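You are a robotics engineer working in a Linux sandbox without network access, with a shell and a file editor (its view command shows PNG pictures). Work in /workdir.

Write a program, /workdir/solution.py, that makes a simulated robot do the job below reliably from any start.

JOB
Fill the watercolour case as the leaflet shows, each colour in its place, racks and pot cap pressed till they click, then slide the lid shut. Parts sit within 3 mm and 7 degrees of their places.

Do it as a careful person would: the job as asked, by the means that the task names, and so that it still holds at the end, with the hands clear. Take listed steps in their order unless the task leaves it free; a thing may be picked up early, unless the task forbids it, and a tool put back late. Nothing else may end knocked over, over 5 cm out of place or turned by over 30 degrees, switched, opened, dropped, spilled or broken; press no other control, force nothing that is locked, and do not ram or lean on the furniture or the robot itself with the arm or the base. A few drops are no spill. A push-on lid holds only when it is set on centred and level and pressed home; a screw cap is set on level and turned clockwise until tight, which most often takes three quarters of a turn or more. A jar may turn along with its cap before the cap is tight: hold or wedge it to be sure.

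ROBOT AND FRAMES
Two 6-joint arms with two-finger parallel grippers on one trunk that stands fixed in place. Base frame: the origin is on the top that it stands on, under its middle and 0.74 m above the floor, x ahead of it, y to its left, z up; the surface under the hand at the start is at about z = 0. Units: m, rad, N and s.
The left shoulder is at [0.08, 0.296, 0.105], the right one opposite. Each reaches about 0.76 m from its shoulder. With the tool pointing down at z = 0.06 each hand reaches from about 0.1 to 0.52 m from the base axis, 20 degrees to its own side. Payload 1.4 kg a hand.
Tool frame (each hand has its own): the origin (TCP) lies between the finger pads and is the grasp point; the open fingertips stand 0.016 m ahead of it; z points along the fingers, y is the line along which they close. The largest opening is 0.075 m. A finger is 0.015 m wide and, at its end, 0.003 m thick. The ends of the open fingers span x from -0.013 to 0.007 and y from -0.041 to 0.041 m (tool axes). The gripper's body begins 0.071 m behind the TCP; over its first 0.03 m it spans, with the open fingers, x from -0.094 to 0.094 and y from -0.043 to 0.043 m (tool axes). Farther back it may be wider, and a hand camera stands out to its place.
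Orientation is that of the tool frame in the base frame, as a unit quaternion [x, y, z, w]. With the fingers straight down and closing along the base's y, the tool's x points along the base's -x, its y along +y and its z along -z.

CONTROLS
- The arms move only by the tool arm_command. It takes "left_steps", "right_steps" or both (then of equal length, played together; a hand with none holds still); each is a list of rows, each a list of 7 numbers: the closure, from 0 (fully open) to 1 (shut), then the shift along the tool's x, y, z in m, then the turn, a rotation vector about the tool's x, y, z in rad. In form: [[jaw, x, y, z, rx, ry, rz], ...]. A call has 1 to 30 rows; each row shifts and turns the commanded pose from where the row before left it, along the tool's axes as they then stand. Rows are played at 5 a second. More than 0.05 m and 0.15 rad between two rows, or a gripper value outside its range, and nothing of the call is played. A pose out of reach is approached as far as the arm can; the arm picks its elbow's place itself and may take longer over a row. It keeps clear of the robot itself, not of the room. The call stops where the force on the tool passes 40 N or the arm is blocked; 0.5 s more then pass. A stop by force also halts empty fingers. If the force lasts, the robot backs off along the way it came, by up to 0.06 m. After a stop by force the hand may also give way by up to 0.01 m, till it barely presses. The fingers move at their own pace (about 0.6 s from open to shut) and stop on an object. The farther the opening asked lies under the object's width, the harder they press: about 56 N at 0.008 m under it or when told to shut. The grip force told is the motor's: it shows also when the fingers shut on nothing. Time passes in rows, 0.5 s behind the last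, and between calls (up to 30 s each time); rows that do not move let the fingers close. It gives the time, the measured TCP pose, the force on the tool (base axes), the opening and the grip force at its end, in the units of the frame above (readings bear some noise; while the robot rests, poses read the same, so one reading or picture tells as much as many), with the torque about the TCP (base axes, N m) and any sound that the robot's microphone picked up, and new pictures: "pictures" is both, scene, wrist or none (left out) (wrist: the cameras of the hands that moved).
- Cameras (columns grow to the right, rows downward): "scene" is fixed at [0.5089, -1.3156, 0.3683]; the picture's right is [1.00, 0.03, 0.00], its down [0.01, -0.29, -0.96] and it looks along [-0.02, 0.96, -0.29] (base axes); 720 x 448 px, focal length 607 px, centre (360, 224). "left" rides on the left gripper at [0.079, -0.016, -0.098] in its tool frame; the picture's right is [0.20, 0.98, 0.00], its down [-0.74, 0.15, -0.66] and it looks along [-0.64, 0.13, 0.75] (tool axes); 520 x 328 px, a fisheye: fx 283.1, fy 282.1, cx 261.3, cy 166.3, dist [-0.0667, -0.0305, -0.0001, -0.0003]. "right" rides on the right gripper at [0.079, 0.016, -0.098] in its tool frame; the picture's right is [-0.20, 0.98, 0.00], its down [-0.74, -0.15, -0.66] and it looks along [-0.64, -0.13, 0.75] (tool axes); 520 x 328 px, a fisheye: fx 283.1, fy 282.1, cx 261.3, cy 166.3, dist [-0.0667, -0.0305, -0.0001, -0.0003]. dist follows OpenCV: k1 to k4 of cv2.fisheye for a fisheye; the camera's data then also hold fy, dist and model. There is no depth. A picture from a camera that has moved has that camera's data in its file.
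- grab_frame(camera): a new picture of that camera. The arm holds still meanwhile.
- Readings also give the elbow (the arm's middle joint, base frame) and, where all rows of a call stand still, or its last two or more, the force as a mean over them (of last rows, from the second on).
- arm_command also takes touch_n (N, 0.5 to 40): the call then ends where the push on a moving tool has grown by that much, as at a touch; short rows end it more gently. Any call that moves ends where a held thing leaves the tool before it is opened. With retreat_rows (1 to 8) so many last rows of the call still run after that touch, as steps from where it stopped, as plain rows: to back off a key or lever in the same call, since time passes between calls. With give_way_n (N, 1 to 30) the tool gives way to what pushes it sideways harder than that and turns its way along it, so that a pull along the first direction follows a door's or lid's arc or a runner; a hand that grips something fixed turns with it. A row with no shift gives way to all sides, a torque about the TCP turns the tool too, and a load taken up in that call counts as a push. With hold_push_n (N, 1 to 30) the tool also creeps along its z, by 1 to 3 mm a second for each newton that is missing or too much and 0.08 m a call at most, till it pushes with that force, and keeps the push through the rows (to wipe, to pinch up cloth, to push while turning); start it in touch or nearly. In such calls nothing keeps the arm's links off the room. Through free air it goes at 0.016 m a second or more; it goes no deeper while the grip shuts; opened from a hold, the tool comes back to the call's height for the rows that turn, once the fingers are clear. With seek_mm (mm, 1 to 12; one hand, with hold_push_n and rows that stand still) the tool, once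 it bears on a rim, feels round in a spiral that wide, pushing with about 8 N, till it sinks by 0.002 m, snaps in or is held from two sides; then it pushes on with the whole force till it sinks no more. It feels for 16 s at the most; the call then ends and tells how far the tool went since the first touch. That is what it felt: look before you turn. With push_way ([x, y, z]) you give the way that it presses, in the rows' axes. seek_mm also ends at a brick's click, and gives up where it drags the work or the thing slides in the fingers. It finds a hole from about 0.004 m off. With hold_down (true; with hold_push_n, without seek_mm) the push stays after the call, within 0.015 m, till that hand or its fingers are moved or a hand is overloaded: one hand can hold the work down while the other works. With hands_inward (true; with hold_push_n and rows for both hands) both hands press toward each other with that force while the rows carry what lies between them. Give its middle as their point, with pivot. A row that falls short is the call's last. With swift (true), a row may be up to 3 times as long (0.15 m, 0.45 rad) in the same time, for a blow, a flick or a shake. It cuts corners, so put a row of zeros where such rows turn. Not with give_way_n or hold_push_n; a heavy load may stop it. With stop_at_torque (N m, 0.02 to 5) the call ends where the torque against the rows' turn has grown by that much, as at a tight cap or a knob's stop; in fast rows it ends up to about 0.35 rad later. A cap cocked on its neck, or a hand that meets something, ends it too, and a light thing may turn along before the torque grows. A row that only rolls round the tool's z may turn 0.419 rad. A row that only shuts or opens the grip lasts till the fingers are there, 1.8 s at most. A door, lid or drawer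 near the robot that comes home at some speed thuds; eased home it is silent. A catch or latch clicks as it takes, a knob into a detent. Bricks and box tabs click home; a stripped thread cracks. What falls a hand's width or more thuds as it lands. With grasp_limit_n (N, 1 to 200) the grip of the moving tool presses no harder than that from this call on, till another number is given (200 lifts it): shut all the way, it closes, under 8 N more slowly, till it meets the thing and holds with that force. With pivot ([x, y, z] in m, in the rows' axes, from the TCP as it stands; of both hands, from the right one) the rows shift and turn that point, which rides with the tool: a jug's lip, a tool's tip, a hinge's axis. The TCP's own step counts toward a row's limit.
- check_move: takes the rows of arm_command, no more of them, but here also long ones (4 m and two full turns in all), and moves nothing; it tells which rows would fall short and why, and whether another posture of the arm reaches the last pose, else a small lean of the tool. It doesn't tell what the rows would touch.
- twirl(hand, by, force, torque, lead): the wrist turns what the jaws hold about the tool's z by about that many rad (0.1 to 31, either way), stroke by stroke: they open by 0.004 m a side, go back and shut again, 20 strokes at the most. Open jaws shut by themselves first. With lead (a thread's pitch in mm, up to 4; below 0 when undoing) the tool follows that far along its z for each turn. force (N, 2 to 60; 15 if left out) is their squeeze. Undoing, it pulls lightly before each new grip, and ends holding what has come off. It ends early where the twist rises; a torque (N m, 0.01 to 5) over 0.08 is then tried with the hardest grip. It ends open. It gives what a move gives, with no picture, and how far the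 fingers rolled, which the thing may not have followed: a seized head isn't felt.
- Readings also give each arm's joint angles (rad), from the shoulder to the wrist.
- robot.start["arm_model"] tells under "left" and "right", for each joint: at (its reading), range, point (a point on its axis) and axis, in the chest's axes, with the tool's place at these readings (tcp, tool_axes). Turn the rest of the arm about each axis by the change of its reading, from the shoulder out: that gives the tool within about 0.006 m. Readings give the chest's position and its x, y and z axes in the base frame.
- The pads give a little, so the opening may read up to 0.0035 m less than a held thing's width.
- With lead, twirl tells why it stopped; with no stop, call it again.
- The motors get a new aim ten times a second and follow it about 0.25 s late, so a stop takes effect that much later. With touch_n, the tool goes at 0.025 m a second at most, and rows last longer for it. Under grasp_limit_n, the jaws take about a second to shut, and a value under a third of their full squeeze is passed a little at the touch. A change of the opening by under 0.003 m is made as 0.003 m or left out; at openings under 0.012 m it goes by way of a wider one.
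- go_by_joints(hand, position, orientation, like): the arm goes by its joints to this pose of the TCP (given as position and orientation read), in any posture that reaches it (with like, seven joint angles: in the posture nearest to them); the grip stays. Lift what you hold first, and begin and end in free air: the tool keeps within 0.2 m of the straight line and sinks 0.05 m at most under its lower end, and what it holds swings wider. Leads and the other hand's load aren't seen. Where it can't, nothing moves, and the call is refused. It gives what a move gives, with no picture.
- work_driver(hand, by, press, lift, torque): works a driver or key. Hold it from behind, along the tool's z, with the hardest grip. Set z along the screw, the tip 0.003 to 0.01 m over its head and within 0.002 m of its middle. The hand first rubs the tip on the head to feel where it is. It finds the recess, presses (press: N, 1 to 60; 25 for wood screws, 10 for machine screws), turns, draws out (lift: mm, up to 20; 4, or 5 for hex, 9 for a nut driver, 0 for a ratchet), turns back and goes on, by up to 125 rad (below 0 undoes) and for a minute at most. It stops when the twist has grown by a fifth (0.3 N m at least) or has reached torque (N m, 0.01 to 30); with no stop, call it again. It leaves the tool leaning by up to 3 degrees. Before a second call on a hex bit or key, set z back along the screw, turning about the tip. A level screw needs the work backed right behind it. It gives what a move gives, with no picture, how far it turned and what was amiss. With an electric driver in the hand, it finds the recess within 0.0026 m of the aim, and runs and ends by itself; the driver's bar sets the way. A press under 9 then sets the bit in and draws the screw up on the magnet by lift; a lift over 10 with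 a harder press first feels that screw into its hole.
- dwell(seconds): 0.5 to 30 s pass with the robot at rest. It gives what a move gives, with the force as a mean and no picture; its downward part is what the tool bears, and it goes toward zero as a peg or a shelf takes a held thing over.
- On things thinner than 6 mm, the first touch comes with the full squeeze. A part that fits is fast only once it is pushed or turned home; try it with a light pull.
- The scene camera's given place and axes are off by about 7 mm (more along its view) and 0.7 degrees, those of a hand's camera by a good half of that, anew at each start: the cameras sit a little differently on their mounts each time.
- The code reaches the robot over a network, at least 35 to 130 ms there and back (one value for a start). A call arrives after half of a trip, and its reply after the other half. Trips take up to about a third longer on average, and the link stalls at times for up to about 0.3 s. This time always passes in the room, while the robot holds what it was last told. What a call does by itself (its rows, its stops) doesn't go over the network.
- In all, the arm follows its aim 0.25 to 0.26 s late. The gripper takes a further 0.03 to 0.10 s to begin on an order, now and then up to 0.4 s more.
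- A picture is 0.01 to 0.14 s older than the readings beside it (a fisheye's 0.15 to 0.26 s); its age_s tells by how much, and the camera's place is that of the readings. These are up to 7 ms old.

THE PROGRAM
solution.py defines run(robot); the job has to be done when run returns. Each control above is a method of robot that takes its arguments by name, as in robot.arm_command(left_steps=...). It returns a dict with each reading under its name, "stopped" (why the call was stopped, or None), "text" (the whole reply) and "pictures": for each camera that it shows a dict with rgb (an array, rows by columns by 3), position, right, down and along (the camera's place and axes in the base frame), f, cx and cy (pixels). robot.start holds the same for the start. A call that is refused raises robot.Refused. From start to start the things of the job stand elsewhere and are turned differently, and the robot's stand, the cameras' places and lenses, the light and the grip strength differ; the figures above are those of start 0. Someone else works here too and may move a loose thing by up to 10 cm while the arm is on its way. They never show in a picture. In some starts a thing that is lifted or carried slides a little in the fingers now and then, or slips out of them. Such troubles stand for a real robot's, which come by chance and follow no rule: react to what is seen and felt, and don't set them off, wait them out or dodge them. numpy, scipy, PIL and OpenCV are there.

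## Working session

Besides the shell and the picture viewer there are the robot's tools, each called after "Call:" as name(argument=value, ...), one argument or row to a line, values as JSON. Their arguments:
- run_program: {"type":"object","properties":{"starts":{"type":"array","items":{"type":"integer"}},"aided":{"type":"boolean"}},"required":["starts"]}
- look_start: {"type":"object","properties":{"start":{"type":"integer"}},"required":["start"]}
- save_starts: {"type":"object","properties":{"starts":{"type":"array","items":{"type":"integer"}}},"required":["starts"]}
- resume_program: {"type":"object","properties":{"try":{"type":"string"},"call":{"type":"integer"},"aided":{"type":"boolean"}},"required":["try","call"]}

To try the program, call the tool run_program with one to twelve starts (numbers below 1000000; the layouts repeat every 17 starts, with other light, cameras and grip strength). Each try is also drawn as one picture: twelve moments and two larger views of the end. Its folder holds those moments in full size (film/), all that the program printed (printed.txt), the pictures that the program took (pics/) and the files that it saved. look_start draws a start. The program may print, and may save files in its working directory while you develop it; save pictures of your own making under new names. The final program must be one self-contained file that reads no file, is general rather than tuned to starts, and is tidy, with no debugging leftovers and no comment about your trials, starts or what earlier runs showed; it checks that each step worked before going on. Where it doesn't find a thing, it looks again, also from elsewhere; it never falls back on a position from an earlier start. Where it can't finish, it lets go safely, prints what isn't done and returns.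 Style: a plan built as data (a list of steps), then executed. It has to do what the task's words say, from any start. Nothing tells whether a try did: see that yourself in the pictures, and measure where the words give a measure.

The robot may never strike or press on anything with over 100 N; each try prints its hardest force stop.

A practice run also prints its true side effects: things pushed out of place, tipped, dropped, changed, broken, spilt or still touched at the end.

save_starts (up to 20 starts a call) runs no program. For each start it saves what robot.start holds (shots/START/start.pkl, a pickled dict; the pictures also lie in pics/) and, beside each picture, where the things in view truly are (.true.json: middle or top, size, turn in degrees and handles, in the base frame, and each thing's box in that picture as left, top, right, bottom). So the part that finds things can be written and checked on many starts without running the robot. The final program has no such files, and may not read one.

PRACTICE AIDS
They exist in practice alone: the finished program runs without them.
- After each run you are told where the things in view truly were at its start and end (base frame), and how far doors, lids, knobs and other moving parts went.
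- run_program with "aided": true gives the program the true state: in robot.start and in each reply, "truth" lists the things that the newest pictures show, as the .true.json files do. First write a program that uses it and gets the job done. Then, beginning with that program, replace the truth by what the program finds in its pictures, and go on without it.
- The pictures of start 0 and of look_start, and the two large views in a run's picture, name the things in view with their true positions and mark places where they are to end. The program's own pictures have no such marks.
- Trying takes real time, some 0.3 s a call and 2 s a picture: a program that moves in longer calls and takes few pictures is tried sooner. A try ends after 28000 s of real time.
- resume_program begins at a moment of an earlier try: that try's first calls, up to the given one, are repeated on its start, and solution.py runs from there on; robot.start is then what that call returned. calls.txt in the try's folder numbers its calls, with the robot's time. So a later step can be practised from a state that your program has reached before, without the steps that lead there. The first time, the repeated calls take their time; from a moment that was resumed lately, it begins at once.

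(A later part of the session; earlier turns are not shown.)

```bash
cd /workdir && cat src/k_handler.py
```

```text
# ---------------------------------------------------------------- handling things on the bench

GRIP_FORCES = {"pan": 56, "rack": 56, "well": 20, "pot": 20, "cap": 20, "brush": 25, "lid": 56, "case": 56}
HELD_DOUBT = np.diag([0.001, 0.0007, 0.0005, 0.01, 0.015, 0.01]) ** 2
SLIP_DOUBT = np.diag([0.0025, 0.001, 0.004, 0.02, 0.15, 0.02]) ** 2
NO_FORCE = np.zeros(3)


def close_fit(view, kind, wire, T, doubt, reaches, **options):
    """A fit in one close picture."""
    noise = depth_noise(view, kind, T)
    found = fit(view, wire, T, doubt + noise, reaches, paint_at(view, kind, T), **options)
    found.T = nudge(T, doubt @ np.linalg.solve(doubt + noise, between(T, found.T)))
    return found


class Handler:
    """Finds, takes, puts down and drags things, with one arm at a time while the other is parked."""

    def __init__(self, robot):
        self.robot, self.arms = robot, [Arm(robot, "left"), Arm(robot, "right")]
        self.room, self.busy = None, self.arms[0]
        self.hands = []     # the arms that are near enough to the bench to be of use
        self.homes = []     # where the boards stood

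    def use(self, arm):
        if self.busy is not arm:
            self.room.travel(self.busy, self.room.parked(self.busy))
            self.busy = arm

    def go(self, arm, tool):
        """Travel to a pose of the tool and take a picture there."""
        self.use(arm)
        self.room.travel(arm, inverse(arm.root, tool), still=2)
        return self.room.look(arm)

    def draw_back(self, arm):
        arm.glide(hover(arm.tool, 0.015), hover(arm.tool), still=2)
        return self.room.look(arm)

    def look_round(self, arm, point, views):
        """A picture of a point from another side than the views have it from; None if the arm has no such pose."""
        room = self.room
        tools = pose(point) @ rot_z(heading(point - arm.root)) @ SLANTS @ shift(z=-0.085)
        rays = unit(apply(tools, arm.mount[:3, 3]) - point)
        apart = np.min([np.full(len(rays), 0.5)] + [norm(rays - unit(view.eye - point)) for view in views], 0)
        q = inverse(arm.root, tools)
        able = (arm.slack(q) > 0.05) & (rays[:, 2] > 0.6)
        able[able] = room.clearance(arm, q[able], arm.gap) > 0.012
        worths = apart + 0.8 * rays[:, 2] - 0.06 * np.abs(q - arm.q).max(1)
        return self.go(arm, tools[able][worths[able].argmax()]) if able.any() else None

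    def survey(self):
        """Find the bench with the scene camera, then all that is on it with the hands' cameras."""
        view = View(self.robot.grab_frame(camera="scene")["pictures"]["scene"])
        view.balance(grey_gain(view.rgb, ~view.blocked))
        view.blocked |= view.cover_balls(np.vstack([arm.balls() for arm in self.arms] + [MAST_BALLS]))
        for arm in self.arms:
            arm.sync()
        bench = find_bench(view)
        if bench is None:
            for arm in self.arms:
                arm.follow([lifted(arm, arm.q, 0.06)])
            raise Trouble("the leaflet and the boards were not found")
        room = self.room = Room(self.arms, bench)
        points = bench_points(room)

        def away(arm):
            return norm(arm.root[:2] - apply(bench, (-0.25, 0, 0))[:2])

        main, second = sorted(self.arms, key=away)
        self.busy, hands = second, [main, second][:1 + (away(second) < 0.6)]
        self.use(main)
        views = scan(room, main, points, 5, (0, FULL_GAP, 0.03))
        if second in hands:
            self.use(second)
            own, others = (norm(points[:, :2] - arm.root[:2]) for arm in (second, main))
            views += scan(room, second, points[own < np.clip(others + 0.15, 0.35, away(second) + 0.05)], 14, (0, FULL_GAP, 0.03))
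        calibrate(room, views)
        find_parts(room, views, points)
        self.hands, self.homes = hands, [board.T for board in room.boards]

    def search(self, middle=None):
        """Look anew at all that lies round a point, or on the whole bench."""
        room, views = self.room, []

        def within(points, radius):
            return norm(points[..., :2] - (points if middle is None else middle)[..., :2]) < radius

        points = bench_points(room)
        points = points[within(points, 0.24)]
        reaches = np.array([norm(points[:, :2] - arm.root[:2]) - 0.12 * (arm is self.busy) for arm in self.hands])
        for arm in sorted(self.hands, key=lambda arm: arm is not self.busy):
            own = points[reaches.argmin(0) == self.hands.index(arm)]
            if len(own) > 8:
                self.use(arm)
                views += scan(room, arm, own, 4)
        if within(room.case.middle, 0.17):
            room.put_case(relocate(room, room.case, views))
        for board in room.boards:
            if board.drags and within(board.middle, 0.17):
                board.T = relocate(room, board, views)
        held = [arm.held for arm in self.arms]
        room.parts = [part for part in room.parts if part.seat is not None or part in held or room.in_case(part) or not within(part.middle, 0.17)]
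        known = len(room.parts)
        find_parts(room, views, points)
        note("search", len(views), "views; found", [(p.colour or p.kind.name, round(p.score, 2)) for p in room.parts[known:]], len(room.parts))

    def recover(self):
        """After a trouble: get the hand clear, look anew at what lies round it and put down what it holds."""
        room, arm = self.room, self.busy
        if not self.hands:
            return
        if not arm.synced:
            arm.sync()
        part, middle = arm.held, arm.tool[:3, 3]
        room.mishaps.append(arm.tool)
        if part is not None and part.seat is None and arm.gap < max(arm.grasp.width - 0.005, 0.0003):
            room.parts.remove(part)
            arm.held = None
        if arm.held is None or part.seat is not None:
            arm.held = None
            arm.grip(min(max(arm.opening, arm.gap + 0.008), FULL_GAP))
        arm.follow([lifted(arm, arm.q, height) for height in np.linspace(0, np.clip(0.09 - middle[2], 0, 0.06), 5)], 0.012)
        self.search(middle)
        for arm in self.hands:
            if arm.held is not None:
                move = first_move(room, [arm], arm.held, None)
                if move is None:
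                    raise Trouble(f"there is no place to put the {arm.held.kind.name}")
                self.put(arm.held, move)

    def spot(self, part, view, reach=0.01, height=0.0015):
        """Fit a thing that should lie at rest in a picture; height is the doubt in that."""
        kind, room = part.kind, self.room
        if part is room.case:
            return self.spot_case(view)
        view = view.without([apply(other.T, other.kind.corners) for other in room.parts
                             if other is not part and other.seat is not None and other.kind is PAN_KIND])
        size = kind.half.max()
        T = sweep(view, kind.wire, part.T, reach, 0 if kind.round and part.T[2, 2] > 0.9 else reach / 3 / size / DEG, size)
        guesses = [T]
        for grow in (0.003, -0.003) * (reach > 0.005 and part.seat is None):
            rest = room.settled(kind, levelled(T), grow)
            if all(norm(between(guess, rest)[3:]) > 0.08 for guess in guesses):
                guesses.append(rest)
        fits = [close_fit(view, kind, kind.wire, guess, np.diag([0.003, 0.003, height, lean, lean, 0.05]) ** 2, (6, 4, 2.5))
                for guess in guesses for lean in [0.004 + 0.1 * norm(between(guess, levelled(guess))[3:])]]
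        found = max(fits, key=lambda found: found.score + 0.03 * (found is fits[0]))
        note("spot", kind.name, part.colour, ["%.2f" % f.score for f in fits], between(part.T, found.T), "tilt %.0f" % (tilt_of(found.T) / DEG))
        if found.score < (0.4 if reach > 0.005 else 0.22):
            room.phantoms.append((kind, part.middle))
            raise Trouble(f"the {kind.name} is not where it was")
        part.T = found.T
        if kind is PAN_KIND and reach > 0.005 and part.T[2, 2] > 0.7 and (tone := top_tone(view, kind, part.T)) is not None:
            colour = min(PAINTS, key=lambda name: unlike(tone, PAINTS[name]) - 6 * (name == part.colour))
            note("  colour", colour, "%.1f" % unlike(tone, PAINTS[colour]), tone)
            known, part.colour = part.colour, colour
            if known not in (None, colour):
                raise Trouble(f"the pan is {colour}, not {known}")
        return part.T

    def spot_held(self, arm, view):
        """Fit the held part in a picture; it counts as having slipped only if that fits clearly better."""
        kind, T, turn = arm.held.kind, view.tool @ arm.hold, both_parts(view.tool)
        wire = kind.wire if T[2, 3] > MM * CASE_HEIGHT else kind.upper_wire
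        fits = [close_fit(view, kind, wire, T, turn @ doubt @ turn.T, reaches, hidden=self.room.behind_walls,
                          blocked=view.off_lens if kind is PAN_KIND else None)
                for doubt, reaches in ((HELD_DOUBT, (5, 3, 2)), (SLIP_DOUBT, (6, 4, 3, 2)), (SLIP_DOUBT, (20, 12, 8, 5, 3, 2)))]
        found = max(fits, key=lambda found: found.score + 0.06 * (found is fits[0]))
        note("held", ["%.2f" % f.score for f in fits], found.count, between(arm.hold, inv(view.tool) @ found.T), "gap %.1f" % (arm.gap / MM))
        if arm.gap < max(arm.grasp.width - 0.005, 0.0003):
            raise Trouble(f"the {kind.name} slipped out of the fingers")
        if found.score > 0.3:
            arm.hold = inv(view.tool) @ found.T
        arm.held.T = view.tool @ arm.hold

    def spot_case(self, view, reach=0.01):
        """The case's pose as a picture has it, if that is within reach of the last one."""
        room = self.room
        racks = [part for part in room.parts if part.kind is RACK_KIND and part.seat is not None]
        view = view.without([apply(part.T, part.kind.corners) for part in room.parts
                             if part not in racks and (part.kind is not LID_KIND or part.seat is not None)])

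        def wire(eye, up):
            tops = np.vstack([RACK_TOP[:0]] + [RACK_TOP + np.r_[rack.seat[:3, 3], 0, 0, 0, 0] for rack in racks])
            return np.vstack([case_wire(eye), tops[~behind(tops[:, :3], eye, CASE_WALLS)]])

        fits = [fit(view, wire, T, (0.003, 0.003, 0.003, 0.01, 0.01, 0.02), (6, 4, 2.5))
                for T in (room.case.T, sweep(view, wire, room.case.T, reach, 300 * reach, 0.1))]
        found = fits[fits[1].score > fits[0].score + 0.03]
        note("case %.2f n %d" % (found.score, found.count), between(room.case.T, found.T))
        if found.score < 0.45:
            raise Trouble("the case is not where it was")
        room.put_case(found.T)
        return found.T

    def feel(self, arm, part, grasp):
        """Touch the ground on both sides of a small part, which tells its height better than pictures; False if it can't."""
        room, tips = self.room, np.vstack([TIP + (0, side * (grasp.opening / 2 + 0.001), 0) for side in (1, -1)])
        if part.kind in (LID_KIND, CASE_KIND):
            return False

        def heights(tool):
            return np.array([(apply(tool, tips)[:, 2] - room.support(apply(tool, tips), grow)).min() for grow in (0.003, -0.003)])

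        wanted, rest = part.T @ grasp.T, room.settled(part.kind, levelled(part.T))
        error = part.middle[2] - apply(rest, part.kind.middle)[2]
        if abs(error) > 0.012 or heights(wanted)[1] - error > 0.016:
            return False
        arm.glide(hover(wanted, 0.012), wanted, shift(z=error - heights(wanted)[1] - 0.008) @ wanted, still=2)
        felt = min(heights(arm.tool), key=lambda height: abs(height - error))
        note("feel: seen %.1f felt" % (error / MM), heights(arm.tool) / MM, arm.force)
        if abs(felt - error) > 0.007:
            return False
        ray = unit(part.middle - apply(hover(wanted), arm.mount[:3, 3]))
        part.T = pose((felt - error) * ray / ray[2]) @ part.T
        return True

    def approach(self, part, move):
        """Bring the open hand over a thing and look at it; False if it turns out to lie otherwise than was thought."""
        equal = inv(part.T) @ move.start
        part.T, move.arm.opening = move.start, move.grasp.opening
        if part.seat is not None:
            part.seat = part.seat @ equal
        self.spot(part, self.go(move.arm, hover(part.T @ move.grasp.T)), height=0.004)
        return norm(between(move.start, part.T)[3:]) < 0.22

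    def seize(self, part, move):
        """Shut the fingers on a thing that they have approached; gives its pose in the tool frame."""
        arm, grasp, kind = move.arm, move.grasp, part.kind
        felt = self.feel(arm, part, grasp)
        if not felt:
            arm.glide(hover(part.T @ grasp.T, 0.015), part.T @ grasp.T, still=2)
        if kind is not CASE_KIND:
            self.spot(part, self.room.look(arm), 0.004, 0.0004 if felt else 0.0015)
        wanted, allowed = part.T @ grasp.T, np.array([0.002, 0.003, 0.001]) * (3 if kind in (LID_KIND, CASE_KIND) else 1)
        for attempt in range(7):
            miss = apply(inv(wanted) @ arm.tool, PAD) - PAD
            note("miss", between(np.eye(4), inv(wanted) @ arm.tool))
            if np.all(np.abs(miss) < allowed * (1 + attempt / 5)):
                break
            arm.glide(*[hover(wanted, 0.01)] * (attempt > 0), wanted, pace=0.008)
        else:
            raise Trouble(f"the hand did not get to the {kind.name}")
        arm.grip(0, grasp_limit_n=GRIP_FORCES[kind.name])
        miss = apply(inv(wanted) @ arm.tool, PAD) - PAD
        note("gap %.1f" % (arm.gap / MM), arm.reply[arm.name + "_grip_force"], miss / MM)
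        if not max(grasp.width - 0.005, 0.0003) < arm.gap < grasp.width + 0.003:
            self.room.phantoms.append((kind, part.middle))
            raise Trouble(f"the {kind.name} was not gripped")
        return pose(-miss * (1, 0, 1)) @ inv(grasp.shut)

    def take(self, part, move):
        arm = move.arm
        arm.hold, arm.held, arm.grasp = self.seize(part, move), part, move.grasp
        arm.glide(hover(arm.tool), pace=0.02)

    def let_go(self, arm, opening):
        arm.push(NO_FORCE, still=1)
        arm.held.T, arm.held = arm.tool @ arm.hold, None
        arm.grip(opening)

    def put(self, part, move):
        arm = move.arm
        self.spot_held(arm, self.go(arm, hover(move.end @ inv(arm.hold))))
        wanted = move.end @ inv(arm.hold)
        arm.glide(hover(wanted, 0.012), shift(z=0.002) @ wanted, still=0)
        arm.glide(shift(z=-0.003) @ wanted, pace=0.003, forces=(NO_FORCE, -1.5 * UP))
        note("put", between(wanted, arm.tool))
        self.let_go(arm, move.grasp.opening)
        part.T = level(part.T @ inv(move.end) @ level(move.end)) @ inv(level(move.end)) @ move.end
        self.spot(part, self.draw_back(arm))

    def slide(self, part, path, pull):
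        """Take hold of the case or its lid and slide it as far along a path as an arm can, against a friction of pull N."""
        move, path = farthest_move(self.room, self.hands, part, path)
        note("== slide", part.kind.name, move.arm.name, len(path))
        self.approach(part, move)
        arm, hold = move.arm, self.seize(part, move)
        tools = (path @ inv(path[0]) @ arm.tool @ hold if part.kind is LID_KIND else path) @ inv(hold)
        arm.glide(*tools[1:], forces=pull * unit(np.diff(apply(tools, PAD), axis=0) * (1, 1, 0)))
        note("slid", between(tools[-1], arm.tool), arm.force)
        arm.push(NO_FORCE, still=1)
        arm.grip(move.grasp.opening)
        return arm.tool @ hold

    def drag(self, drag):
        """Press the shut fingers on a thing and draw it along."""
        arm, part, room = drag.arm, drag.part, self.room
        tip, before = fingertip(drag.tool), part.T
        spot = apply(inv(before) @ drag.tool, tip)
        note("== drag", part.colour or part.kind.name, "gain %.1f" % drag.gain, spot / MM, drag.way / MM, "tilt %.0f" % (tilt_of(drag.tool @ DOWN) / DEG))
        arm.opening, part.drags = 0, part.drags + 1
        view = self.go(arm, hover(drag.tool))
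        if part.kind is not BOARD_KIND:
            self.spot(part, view, height=0.004)
        touch = pose(apply(part.T, spot) - apply(before, spot)) @ drag.tool
        press = -(3 + 1.8 * part.kind.weight) * UP
        pull = press + 0.5 * (part.kind.weight - press[2]) * unit(drag.way)
        arm.glide(hover(touch, 0.012), shift(z=0.002) @ touch, pace=0.008, still=0)
        arm.glide(shift(z=-0.002) @ touch, pace=0.002, forces=(NO_FORCE, press), point=tip)
        start = apply(arm.tool, tip)
        note("touch", between(touch, arm.tool), arm.force)
        arm.glide(pose(drag.way - 0.002 * UP) @ touch, pace=0.008, forces=(pull,), point=tip)
        way = (apply(arm.tool, tip) - start) * (1, 1, 0)
        note("drawn", way / MM, between(pose(drag.way) @ touch, arm.tool), arm.force)
        arm.push(NO_FORCE, still=1)
        part.T = dragged(part, start, way)
        view = self.draw_back(arm)
        if part.kind is BOARD_KIND:
            return self.search(part.middle)
        part.T = room.settled(part.kind, levelled(part.T))
        self.spot(part, view, 0.018, 0.004)

    def move_case(self, cost_of, suits=lambda place, spare: True):
        """Drag the case by a wall to the suitable place that costs least."""
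        room = self.room
        for _ in range(6):
            path = case_path(room, cost_of, suits)
            if path is None:
                return
            room.put_case(self.slide(room.case, path, 7))
            self.spot_case(self.draw_back(self.busy))
        raise Trouble("the case would not go where it is wanted")

    def bring_nearer(self, part):
        """Drag a part, or the board under the lid, to where it is easier to take; False if that can't be done."""
        room, board = self.room, self.room.boards[1]

        def cost_of(poses):
            return remoteness(room, self.hands, part.kind, poses)

        if part.drags > 4 or part.kind in (WELL_KIND, POT_KIND, BRUSH_KIND) or room.in_case(part):
            return False
        drag = best_drag(room, self.hands, part, cost_of)
        if part.kind is LID_KIND and board.drags < 3 and (drag is None or drag.gain < 1):
            toward = unit(min(((arm.root - part.middle) * (1, 1, 0) for arm in self.hands), key=norm))
            swept = [(pose(0.1 * toward) @ board.T, *board.kind.boxes[0])]
            self.move_case(lambda places: 8 * ramp(room.plan_gap(places, CASE_RIM, swept), 0.01, -0.02))
            drag = best_drag(room, self.hands, board, lambda poses: cost_of(poses @ inv(board.T) @ part.T))
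        if drag is not None:
            self.drag(drag)
        return drag is not None
```

```bash
cd /workdir && cat src/j_grasps.py src/j_slides.py
```

```text
# ---------------------------------------------------------------- choosing grasps

HOVER, SPARE = 0.055, 0.014
TIP = MM * np.array([[-6, 0, 16], [7, 0, 16]])      # the corners of a fingertip, in the tool frame


@dataclass(eq=False)
class Grasp:
    T: np.ndarray       # the tool in the part's frame as it takes hold
    shut: np.ndarray    # the same once the fingers have shut and lined the part up
    opening: float
    width: float
    cost: float         # of taking the part so
    fitting: float      # the cost of leading it into its seat so


def across(centre, lever, width, swings, turn=np.eye(4), most=30, skews=(0,), cost=0.0, floor=-np.inf):
    """Grasps that close along the y axis of turn, swung about it from straight down and skewed; in mm and degrees."""
    poses = turn @ rot_y(np.multiply(swings, DEG)) @ DOWN
    poses[:, :3, 3] = MM * (centre - poses[:, :3, 2] * lever)
    grasps = []
    for T, swing in zip(poses @ pose(-PAD), swings):
        T[2, 3] += max(0, MM * floor - apply(T, TIP)[:, 2].min())
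        for skew in skews if abs(swing) < 55 else (0,):
            askew = pose(MM * np.array(centre)) @ rot_z(skew * DEG) @ pose(-MM * np.array(centre))
            grasps.append(Grasp(askew @ T, T, MM * (width + 0.2 * abs(skew)) + SPARE, MM * width,
                                cost + abs(skew) / 20, (swing / 15) ** 2 if abs(swing) <= most else np.inf))
    return grasps


def by_the_rim(radius, height, wall):
    """Slanting grasps of a cup's near wall, for one that is too far away to be taken across."""
    grasps = []
    for tilt, end in zip(*combinations(np.array([35, 45, 52, 58, 66, 74]) * DEG, HALF_TURN)):
        opening = height * np.sin(tilt) + 6
        T = shift(0, -MM * radius, 0.006) @ rot_x(tilt) @ shift(0, MM * opening / 2, 0.016)
        shut = shift(0, MM * (wall / 2 - radius), MM * 0.4 * height + 0.016)
        grasps.append(Grasp(T @ rot_z(end) @ DOWN, shut @ rot_z(end) @ DOWN, MM * opening, MM * wall, 2, np.inf))
    return grasps


ROUND_ABOUT, FROM_ABOVE, ASKEW = np.arange(-180, 180, 7.5), np.arange(-52.5, 53, 7.5), (0, -12, 12)
GRASPS = {
    "pan": across((0, 0, 7), (5, 9, 4), 30, ROUND_ABOUT, skews=ASKEW) + across((0, 0, 7), (5, 9, 2), 20, ROUND_ABOUT, rot_z(np.pi / 2), -1),
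    "rack": across((0, 0, 5), (0, 0, 2.5), 37, FROM_ABOVE, skews=ASKEW, floor=1.5),
    "well": across((0, 0, 8.5), (0, 0, 5), 32, ROUND_ABOUT) + by_the_rim(16, 17, 2.5),
    "pot": across((0, 0, 12), (0, 0, 6), 38, ROUND_ABOUT) + by_the_rim(19, 24, 1.5),
    "cap": across((0, 0, 4.5), (0, 0, 1), 43, FROM_ABOVE, floor=1.2),
    "brush": [grasp for end in HALF_TURN for x in (0, -25, 25, -70)
              for grasp in across((x, 0, 0), (0, 0, 0), 9, FROM_ABOVE, rot_z(end), 30 if abs(x) < 30 else -1, cost=abs(x) / 50, floor=-3.7)],
    "lid": across((0, 0, 12), (0, 0, 1), 14, FROM_ABOVE, most=23, skews=ASKEW, floor=6),
    "case": [grasp for end in HALF_TURN
             for centre, width, yaw in [((x, y, 37), 10, 0) for x in (-90, -45, 0, 45, 90) for y in (70, -70)] + [((-124, 0, 37), 8, np.pi / 2)]
             for grasp in across(centre, (0, 0, 0), width, (0, -15, 15, -30, 30), rot_z(yaw + end), cost=abs(centre[0]) / 100)],
}


def hover(T, height=HOVER):
    """The pose that a tool pose is approached from."""
    return pose(height * unit(UP - T[..., :3, 2])) @ T


def tool_costs(room, arm, tools, opening, boxes, leeway=0.02):
    """How awkward it is to bring the tool to each pose from its hover; infinite where that can't be done."""
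    q = inverse(arm.root, np.array([tools, hover(tools, HOVER / 3), hover(tools)]))
    slack, tilt = arm.slack(q).min(0), tilt_of(tools @ DOWN)
    costs, able = np.full(slack.shape, np.inf), (slack > leeway) & (tilt < 65 * DEG)
    if able.any():
        gaps = room.clearance(arm, q[:, able], opening, None, boxes, planning=True)
        gaps = np.minimum(gaps[0] + 0.002, gaps[1:].min(0))
        costs[able] = np.where(gaps > 0.002, ramp(gaps, 0.006, 0.002), np.inf)
    for T in room.mishaps:
        costs += 1.5 * ramp(norm(tools[..., :3, 3] - T[:3, 3]), 0.12, 0.07) * ramp(norm(norm(tools[..., :3, :3] - T[:3, :3])), 0.6, 0.15)
    return costs + (tilt / (45 * DEG)) ** 2 + 0.6 * ramp(slack, 0.25, 0.02) + 0.03 * np.nan_to_num(np.abs(q[0, ..., 4:]) @ (3, 1))


def grasp_costs(room, arm, part, T, boxes, taking, seating=False):
    """For each grasp of a part at T, how awkward it is and which of the part's equal poses goes best with it."""
    grasps = GRASPS[part.kind.name]
    openings = np.array([grasp.opening - 0.004 * seating for grasp in grasps])
    tools = (T @ part.kind.symmetry) @ np.array([grasp.T if taking else grasp.shut for grasp in grasps])[:, None]
    costs = np.zeros(tools.shape[:2]) + np.array([grasp.cost for grasp in grasps])[:, None] * taking
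    for opening in np.unique(openings):
        costs[openings == opening] += tool_costs(room, arm, tools[openings == opening], opening, boxes, 0.14 if seating else 0.02)
    if seating:
        eyes = apply(tools, arm.mount[:3, 3]).reshape(-1, 3)
        costs += 0.7 * room.behind_walls(eyes, apply(T, 2 * part.kind.middle)).reshape(costs.shape)
    return costs.min(1), costs.argmin(1)


def uneven(room, kind, poses):
    """Whether a part at each pose would lie on or by the edge of a board."""
    rim = kind.rim[::4]
    return np.ptp(room.ground(apply(poses, rim + 0.008 * unit(rim * (1, 1, 0)))), axis=-1) > 0


def free_places(room, part, arms):
    """A few level poses on even ground, clear of other things, that the arms reach with ease."""
    kind, points = part.kind, bench_points(room)
    points[:, 2] = room.ground(points)
    boxes = [(T, np.subtract(low, high[2] / 2), np.add(high, high[2] / 2)) for T, low, high in room.boxes([part]) if high[2] > BOARD_HEIGHT]
    reaches = np.array([norm(points[:, :2] - arm.root[:2]) for arm in arms])
    places = []
    for arm, reach in zip(arms, reaches):
        for yaw in [0] if kind.round else np.arange(0, (2 if kind is BRUSH_KIND else 1) * np.pi, np.pi / 4):
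            poses = pose(points) @ rot_z(heading(points - arm.root) + yaw)
            gaps = room.plan_gap(poses, kind.rim, boxes)
            costs = np.where(gaps > 0.008, 3 * ramp(gaps, 0.04, 0.005), np.inf) + 3 * uneven(room, kind, poses)
            for off in (reach - 0.3, reach - 0.42, np.abs(reaches - 0.33).max(0)):
                best = (costs + 8 * np.abs(off) + norm(points - part.middle)).argmin()
                places += [poses[best]] * bool(np.isfinite(costs[best]))
                costs = costs + ramp(norm(points - points[best]), 0.1, 0.03)
    return places


@dataclass
class Move:
    arm: Arm
    grasp: Grasp
    start: np.ndarray       # of the part's equal poses at either end, those that the grasp goes with
    end: np.ndarray
    cost: float = 0.0       # of taking the part
    last: bool = False      # whether it ends in the seat


def first_move(room, arms, part, seat, fitters=()):
    """The first of the easiest moves, with regrasps where needed, by which one of the fitters seats a part.

    Without a seat the part is to stand upright anywhere. None if there are no such moves.
    """
    kind, grasps = part.kind, GRASPS[part.kind.name]

    def options(T, taking, skip=(), seating=False):
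        boxes = room.boxes([part, *skip])
        return [T, *map(np.array, zip(*(grasp_costs(room, arm, part, T, boxes, taking, seating) for arm in arms)))]

    def price(a, b):
        return 1.5 + (a[1] + b[1]).min()

    here, goals = options(part.T, True), []
    if any(arm.held is part for arm in arms):
        here[1] = np.where([[arm.held is part and arm.grasp is grasp for grasp in grasps] for arm in arms], 0, np.inf)
    if seat is not None:
        beneath = [other for other in room.parts if other.seat is not None and other.kind in (RACK_KIND, POT_KIND)
                   and norm((other.T - seat)[:2, 3]) < other.kind.half.max()]
        goals = [options(seat, False, beneath, True)]
        goals[0][1] = 2 * goals[0][1] + [[grasp.fitting if arm in fitters else np.inf for grasp in grasps] for arm in arms]
    ways = [(price(here, goal), goal) for goal in goals]
    if np.isfinite(here[1]).any() and min([cost for cost, _ in ways], default=np.inf) > 3.5:
        places = free_places(room, part, arms)
        stands = [options(room.settled(kind, place @ kind.rests[0]), False) for place in places]
        onward = [min((price(options(stand[0], True), goal) for goal in goals), default=0) for stand in stands]
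        ways += [(price(here, stand) + cost, stand) for stand, cost in zip(stands, onward)]
        if not any(np.isfinite(cost) for cost, _ in ways):
            sides = [options(place @ rot_z(end) @ rest, False) for place in places for end in HALF_TURN for rest in kind.rests[1:2]]
            ways += [(price(here, side) + min(price(side, stand) + cost for stand, cost in zip(stands, onward)), side)
                     for side in stands + sides]
    cost, there = min(ways, key=lambda way: way[0], default=(np.inf, None))
    if not np.isfinite(cost):
        return None
    best = np.unravel_index((here[1] + there[1]).argmin(), here[1].shape)
    start, end = (T @ kind.symmetry[which[best]] for T, _, which in (here, there))
    return Move(arms[best[0]], grasps[best[1]], start, end, here[1][best], any(there is goal for goal in goals))


def farthest_move(room, arms, part, path):
    """The move that slides a thing farthest along a path of poses, and the poses that it takes it through."""
    grasps, options = [grasp for grasp in GRASPS[part.kind.name] if np.array_equal(grasp.T, grasp.shut)], []
    for arm in arms:
        for poses in path @ part.kind.symmetry[:, None]:
            tools = poses[:, None] @ np.array([grasp.T for grasp in grasps])
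            costs = tool_costs(room, arm, tools[0], grasps[0].opening, room.boxes([part]))
            able = np.isfinite(tool_costs(room, arm, tools, grasps[0].opening, []))
            for grasp, cost, count, T in zip(grasps, costs, np.cumprod(able, 0).sum(0), tools[0]):
                options.append((cost + grasp.cost + 3 * norm(T[:3, 3] - arm.root) - count, arm, grasp, poses[:count]))
    cost, arm, grasp, poses = min(options, key=lambda option: option[0])
    if not np.isfinite(cost) or len(poses) < 2:
        raise Trouble(f"the {part.kind.name} is out of reach")
    return Move(arm, grasp, poses[0], poses[-1]), poses


# ---------------------------------------------------------------- dragging with a fingertip

SLANTS = np.array([rot_y(-pitch) @ rot_x(side) @ DOWN @ rot_z(roll) for pitch, side, roll in zip(*combinations(
    np.array([-60, -45, -30, -15, 0, 15, 30, 40, 50, 56, 62]) * DEG, np.array([0, -20, 20]) * DEG,
    np.array([0, -45, 45, -90, 90, -110, 110]) * DEG))])


def fingertip(tools):
    """The point of the shut fingers that touches first, in the tool frame."""
    corners = np.vstack([TIP + (0, side, 0) for side in (0.002, -0.002)])
    weights = np.exp(-(tools[..., 2, :3] @ corners.T) / 0.002)
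    return weights @ corners / weights.sum(-1, keepdims=True)


@dataclass
class Drag:
    arm: Arm
    part: Part
    tool: np.ndarray        # as the fingertip touches
    way: np.ndarray
    gain: float


def dragged(part, points, ways):
    """Where a thing gets to when points of it are drawn along ways: it trails behind them."""
    levers = (points - part.middle)[..., :2]
    askew = wrap(heading(ways) - heading(levers))
    rate = norm(levers) / (norm(levers) ** 2 + (0.6 * norm(part.kind.half[:2])) ** 2)
    turn = askew - 2 * np.arctan(np.tan(askew / 2) * np.exp(-rate * norm(ways)))
    return pose(points + ways) @ rot_z(turn) @ pose(-points) @ part.T


def remoteness(room, arms, kind, poses):
    """About how hard a part is to take at each pose: too far, askew out there, by the robot's foot or on an edge."""
    middles, costs = apply(poses, kind.middle), []
    for arm in arms:
        out = (middles - arm.root)[..., :2]
        askew = np.sin(yaw_of(poses) - heading(out)) * (not kind.round)
        costs.append((np.maximum(norm(out) - 0.4, 0) / 0.15) ** 2 + 3 * ramp(norm(out), 0.5, 0.68) * askew ** 2)
    near = [box_distance((middles - arm.root)[..., :2], -FOOT[:2], FOOT[:2]) for arm in room.arms] + [norm(middles[..., :2]) - 0.06]
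    return np.min(costs, 0) + 3 * ramp(np.min(near, 0), 0.1, 0) + 0.8 * uneven(room, kind, poses) * (kind is not LID_KIND)


def best_drag(room, arms, part, cost_of):
    """The drag of a thing that lowers the cost of its pose most; None if there is none."""
    kind, underside = part.kind, apply(part.T, part.kind.corners)[:, 2].min()
    spots = np.c_[(*combinations(*(around(max(half - 0.015, 0), 0.04) for half in kind.half[:2]), kind.middle[2] + kind.half[2]),)]
    points = apply(part.T, spots)
    ways = apply(rot_z(np.arange(16) * np.pi / 8), np.outer(np.arange(1, 9), (0.012, 0, 0)))
    poses = dragged(part, points[:, None, None], ways)
    in_the_way = [(T, low, high) for T, low, high in room.boxes([part]) if T[2, 3] + MM * high[2] > underside + 0.002
                  and box_distance(apply(inv(T) @ part.T, kind.surface)[:, :2], MM * np.array(low[:2]), MM * np.array(high[:2])).min() > 0]
    gaps = room.plan_gap(np.concatenate([[part.T], poses.reshape(-1, 4, 4)]), kind.rim[:len(kind.rim) // 2:2], in_the_way)
    free = np.cumprod(gaps[1:].reshape(poses.shape[:3]) > min(gaps[0] - 0.001, 0.004), -1) > 0
    gains = cost_of(part.T) - cost_of(poses) - 2 * norm(ways) - 3 * norm(spots[:, None, None, :2])
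    gains = np.where(free, gains + 12 * (np.minimum(gaps[1:], 0.025).reshape(free.shape) - min(gaps[0], 0.025)), -np.inf)
    boxes = room.boxes([part]) + [(part.T, *box) for box in kind.boxes[1:]]

    @cache
    def touches(arm, spot):
        tools = rot_z(heading(points[spot] - arm.root)) @ SLANTS
        tools = pose(points[spot]) @ tools @ pose(-fingertip(tools))
        costs = tool_costs(room, arm, shift(z=0.003) @ tools, 0, boxes)
        return tools[np.isfinite(costs)], costs[np.isfinite(costs)]

    best = None
    for index in zip(*np.unravel_index(np.argsort(-gains, None), gains.shape)):
        if gains[index] < max(0.3, best.gain + 0.2 if best else 0):
            break
        for arm in arms:
            tools, costs = touches(arm, index[0])
            if len(tools):
                ends = pose(ways[index[1:]] * np.array([[0.5], [1]]) + 0.003 * UP)[:, None] @ tools
                costs = 0.1 * (costs + tool_costs(room, arm, ends, 0, boxes).max(0))
                if gains[index] - costs.min() > (best.gain if best else 0):
                    best = Drag(arm, part, tools[costs.argmin()], ways[index[1:]], gains[index] - costs.min())
    return best


# ---------------------------------------------------------------- making room for the lid

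CASE_RIM = loop(rectangle(CASE_LENGTH, CASE_WIDTH, 0), ANY, 12)[:, :3]
LID_SHUT = shift(MM * (LID[0] - INNER_LENGTH), 0, MM * GROOVE[0])
LID_CORNER = MM * np.array([-LID[0], LID[1], 0])


def lid_at(x, y=LID[1], z=0.0, yaw=0.0, roll=0.0, pitch=0.0):
    """The lid in the case's frame, by the leading corner on the warm side: mm, from the grooves' floor, and degrees."""
    return shift(MM * x, MM * y, MM * (GROOVE[0] + z)) @ rot_z(yaw * DEG) @ rot_y(pitch * DEG) @ rot_x(-roll * DEG) @ pose(-LID_CORNER)


def entry_costs(arm, poses):
    """How awkward it is to slide the lid in with the case at each pose; best is straight away from the arm's base."""
    out = (apply(poses, lid_at(CASE_LENGTH)[:3, 3]) - arm.root)[..., :2]
    askew = np.abs(wrap(heading(-out) - yaw_of(poses)))
    return np.interp(askew / DEG, (10, 35, 60, 90, 180), (0, 1.5, 4, 6, 7)) + ((norm(out) - 0.27) / 0.12) ** 2


def lid_fits(room, arm, case, spare):
    """Whether an arm can take the lid half way into the case at a pose with one grasp, and home with another."""
    grasps = [grasp for grasp in GRASPS["lid"] if not grasp.cost]
    lids = case @ np.array([lid_at(x) for x in (CASE_LENGTH + 15, 0, -INNER_LENGTH - 10)])
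    if room.plan_gap(lids[:1], CASE_RIM, [])[0] < 0.008 + 0.015 * spare:
        return False
    tools = (lids[:, None] @ LID_KIND.symmetry)[:, :, None] @ np.array([grasp.T for grasp in grasps])
    costs = tool_costs(room, arm, tools, 0.03, [])
    return np.min(costs[0] + costs[1] + [grasp.fitting for grasp in grasps]) < 4 - spare and costs[2].min() < 2.4 - 0.6 * spare


def slide(*poses):
    """Level poses in small steps through some others."""
    path = [poses[0]]
    for a, b in zip(poses, poses[1:]):
        step = between(a, b)
        path += [nudge(a, share * step) for share in np.linspace(0, 1, 2 + int(norm(step[:3]) / 0.012 + abs(step[5]) / 0.09))[1:]]


def case_path(room, cost_of, suits):
    """A free way for the case to the suitable place that costs least, the way included; None if it stands there."""
    boxes = [(thing.T, *thing.kind.boxes[0]) for thing in room.boards + room.parts if thing.seat is None]
    start = inv(room.bench) @ room.case.T
    x, y, yaws = start[0, 3] + around(0.39, 0.015), start[1, 3] + around(0.6, 0.015), yaw_of(start) + np.arange(48) * 7.5 * DEG
    places = room.bench @ flat(*combinations(x, y, yaws))
    grid = np.arange(len(places)).reshape(len(x), len(y), len(yaws))
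    first, gaps = grid[len(x) // 2, len(y) // 2, 0], room.plan_gap(places, CASE_RIM, boxes)
    free = gaps > min(gaps[first] - 0.002, 0.005)
    pairs = [(grid[:-1], grid[1:]), (grid[:, :-1], grid[:, 1:]), (grid, np.roll(grid, 1, 2))]
    a, b = np.hstack([np.reshape(pair, (2, -1)) for pair in pairs])
    a, b = a[free[a] & free[b]], b[free[a] & free[b]]
    lengths = 0.045 * (1 + ramp(np.minimum(gaps[a], gaps[b]), 0.02, 0))
    efforts, before = dijkstra(csr_matrix((lengths, (a, b)), (grid.size,) * 2), False, first, True)
    goals = np.flatnonzero(np.isfinite(efforts) & ((gaps > 0.012) | (efforts == 0)))
    costs = cost_of(places[goals]) + efforts[goals] + 1.5 * (goals != first)
    goal = next((goal for spare in (1, 0) for goal in goals[np.argsort(costs)] if suits(places[goal], spare * (goal != first))), None)
    if goal is None:
        raise Trouble("there is no room for the lid")
    note("case goal", "%.1f" % cost_of(places[[goal]])[0], between(room.bench, places[goal]))
    nodes, corners = [goal], [goal]
    while nodes[-1] != first:
        nodes.append(before[nodes[-1]])
    for k, node in enumerate(nodes[2:], 2):
        if room.plan_gap(slide(places[corners[-1]], places[node]), CASE_RIM, boxes).min() < min(gaps[nodes].min(), 0.012) - 0.001:
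            corners.append(nodes[k - 1])
    return slide(*places[[first] + corners[::-1]]) if goal != first else None
```

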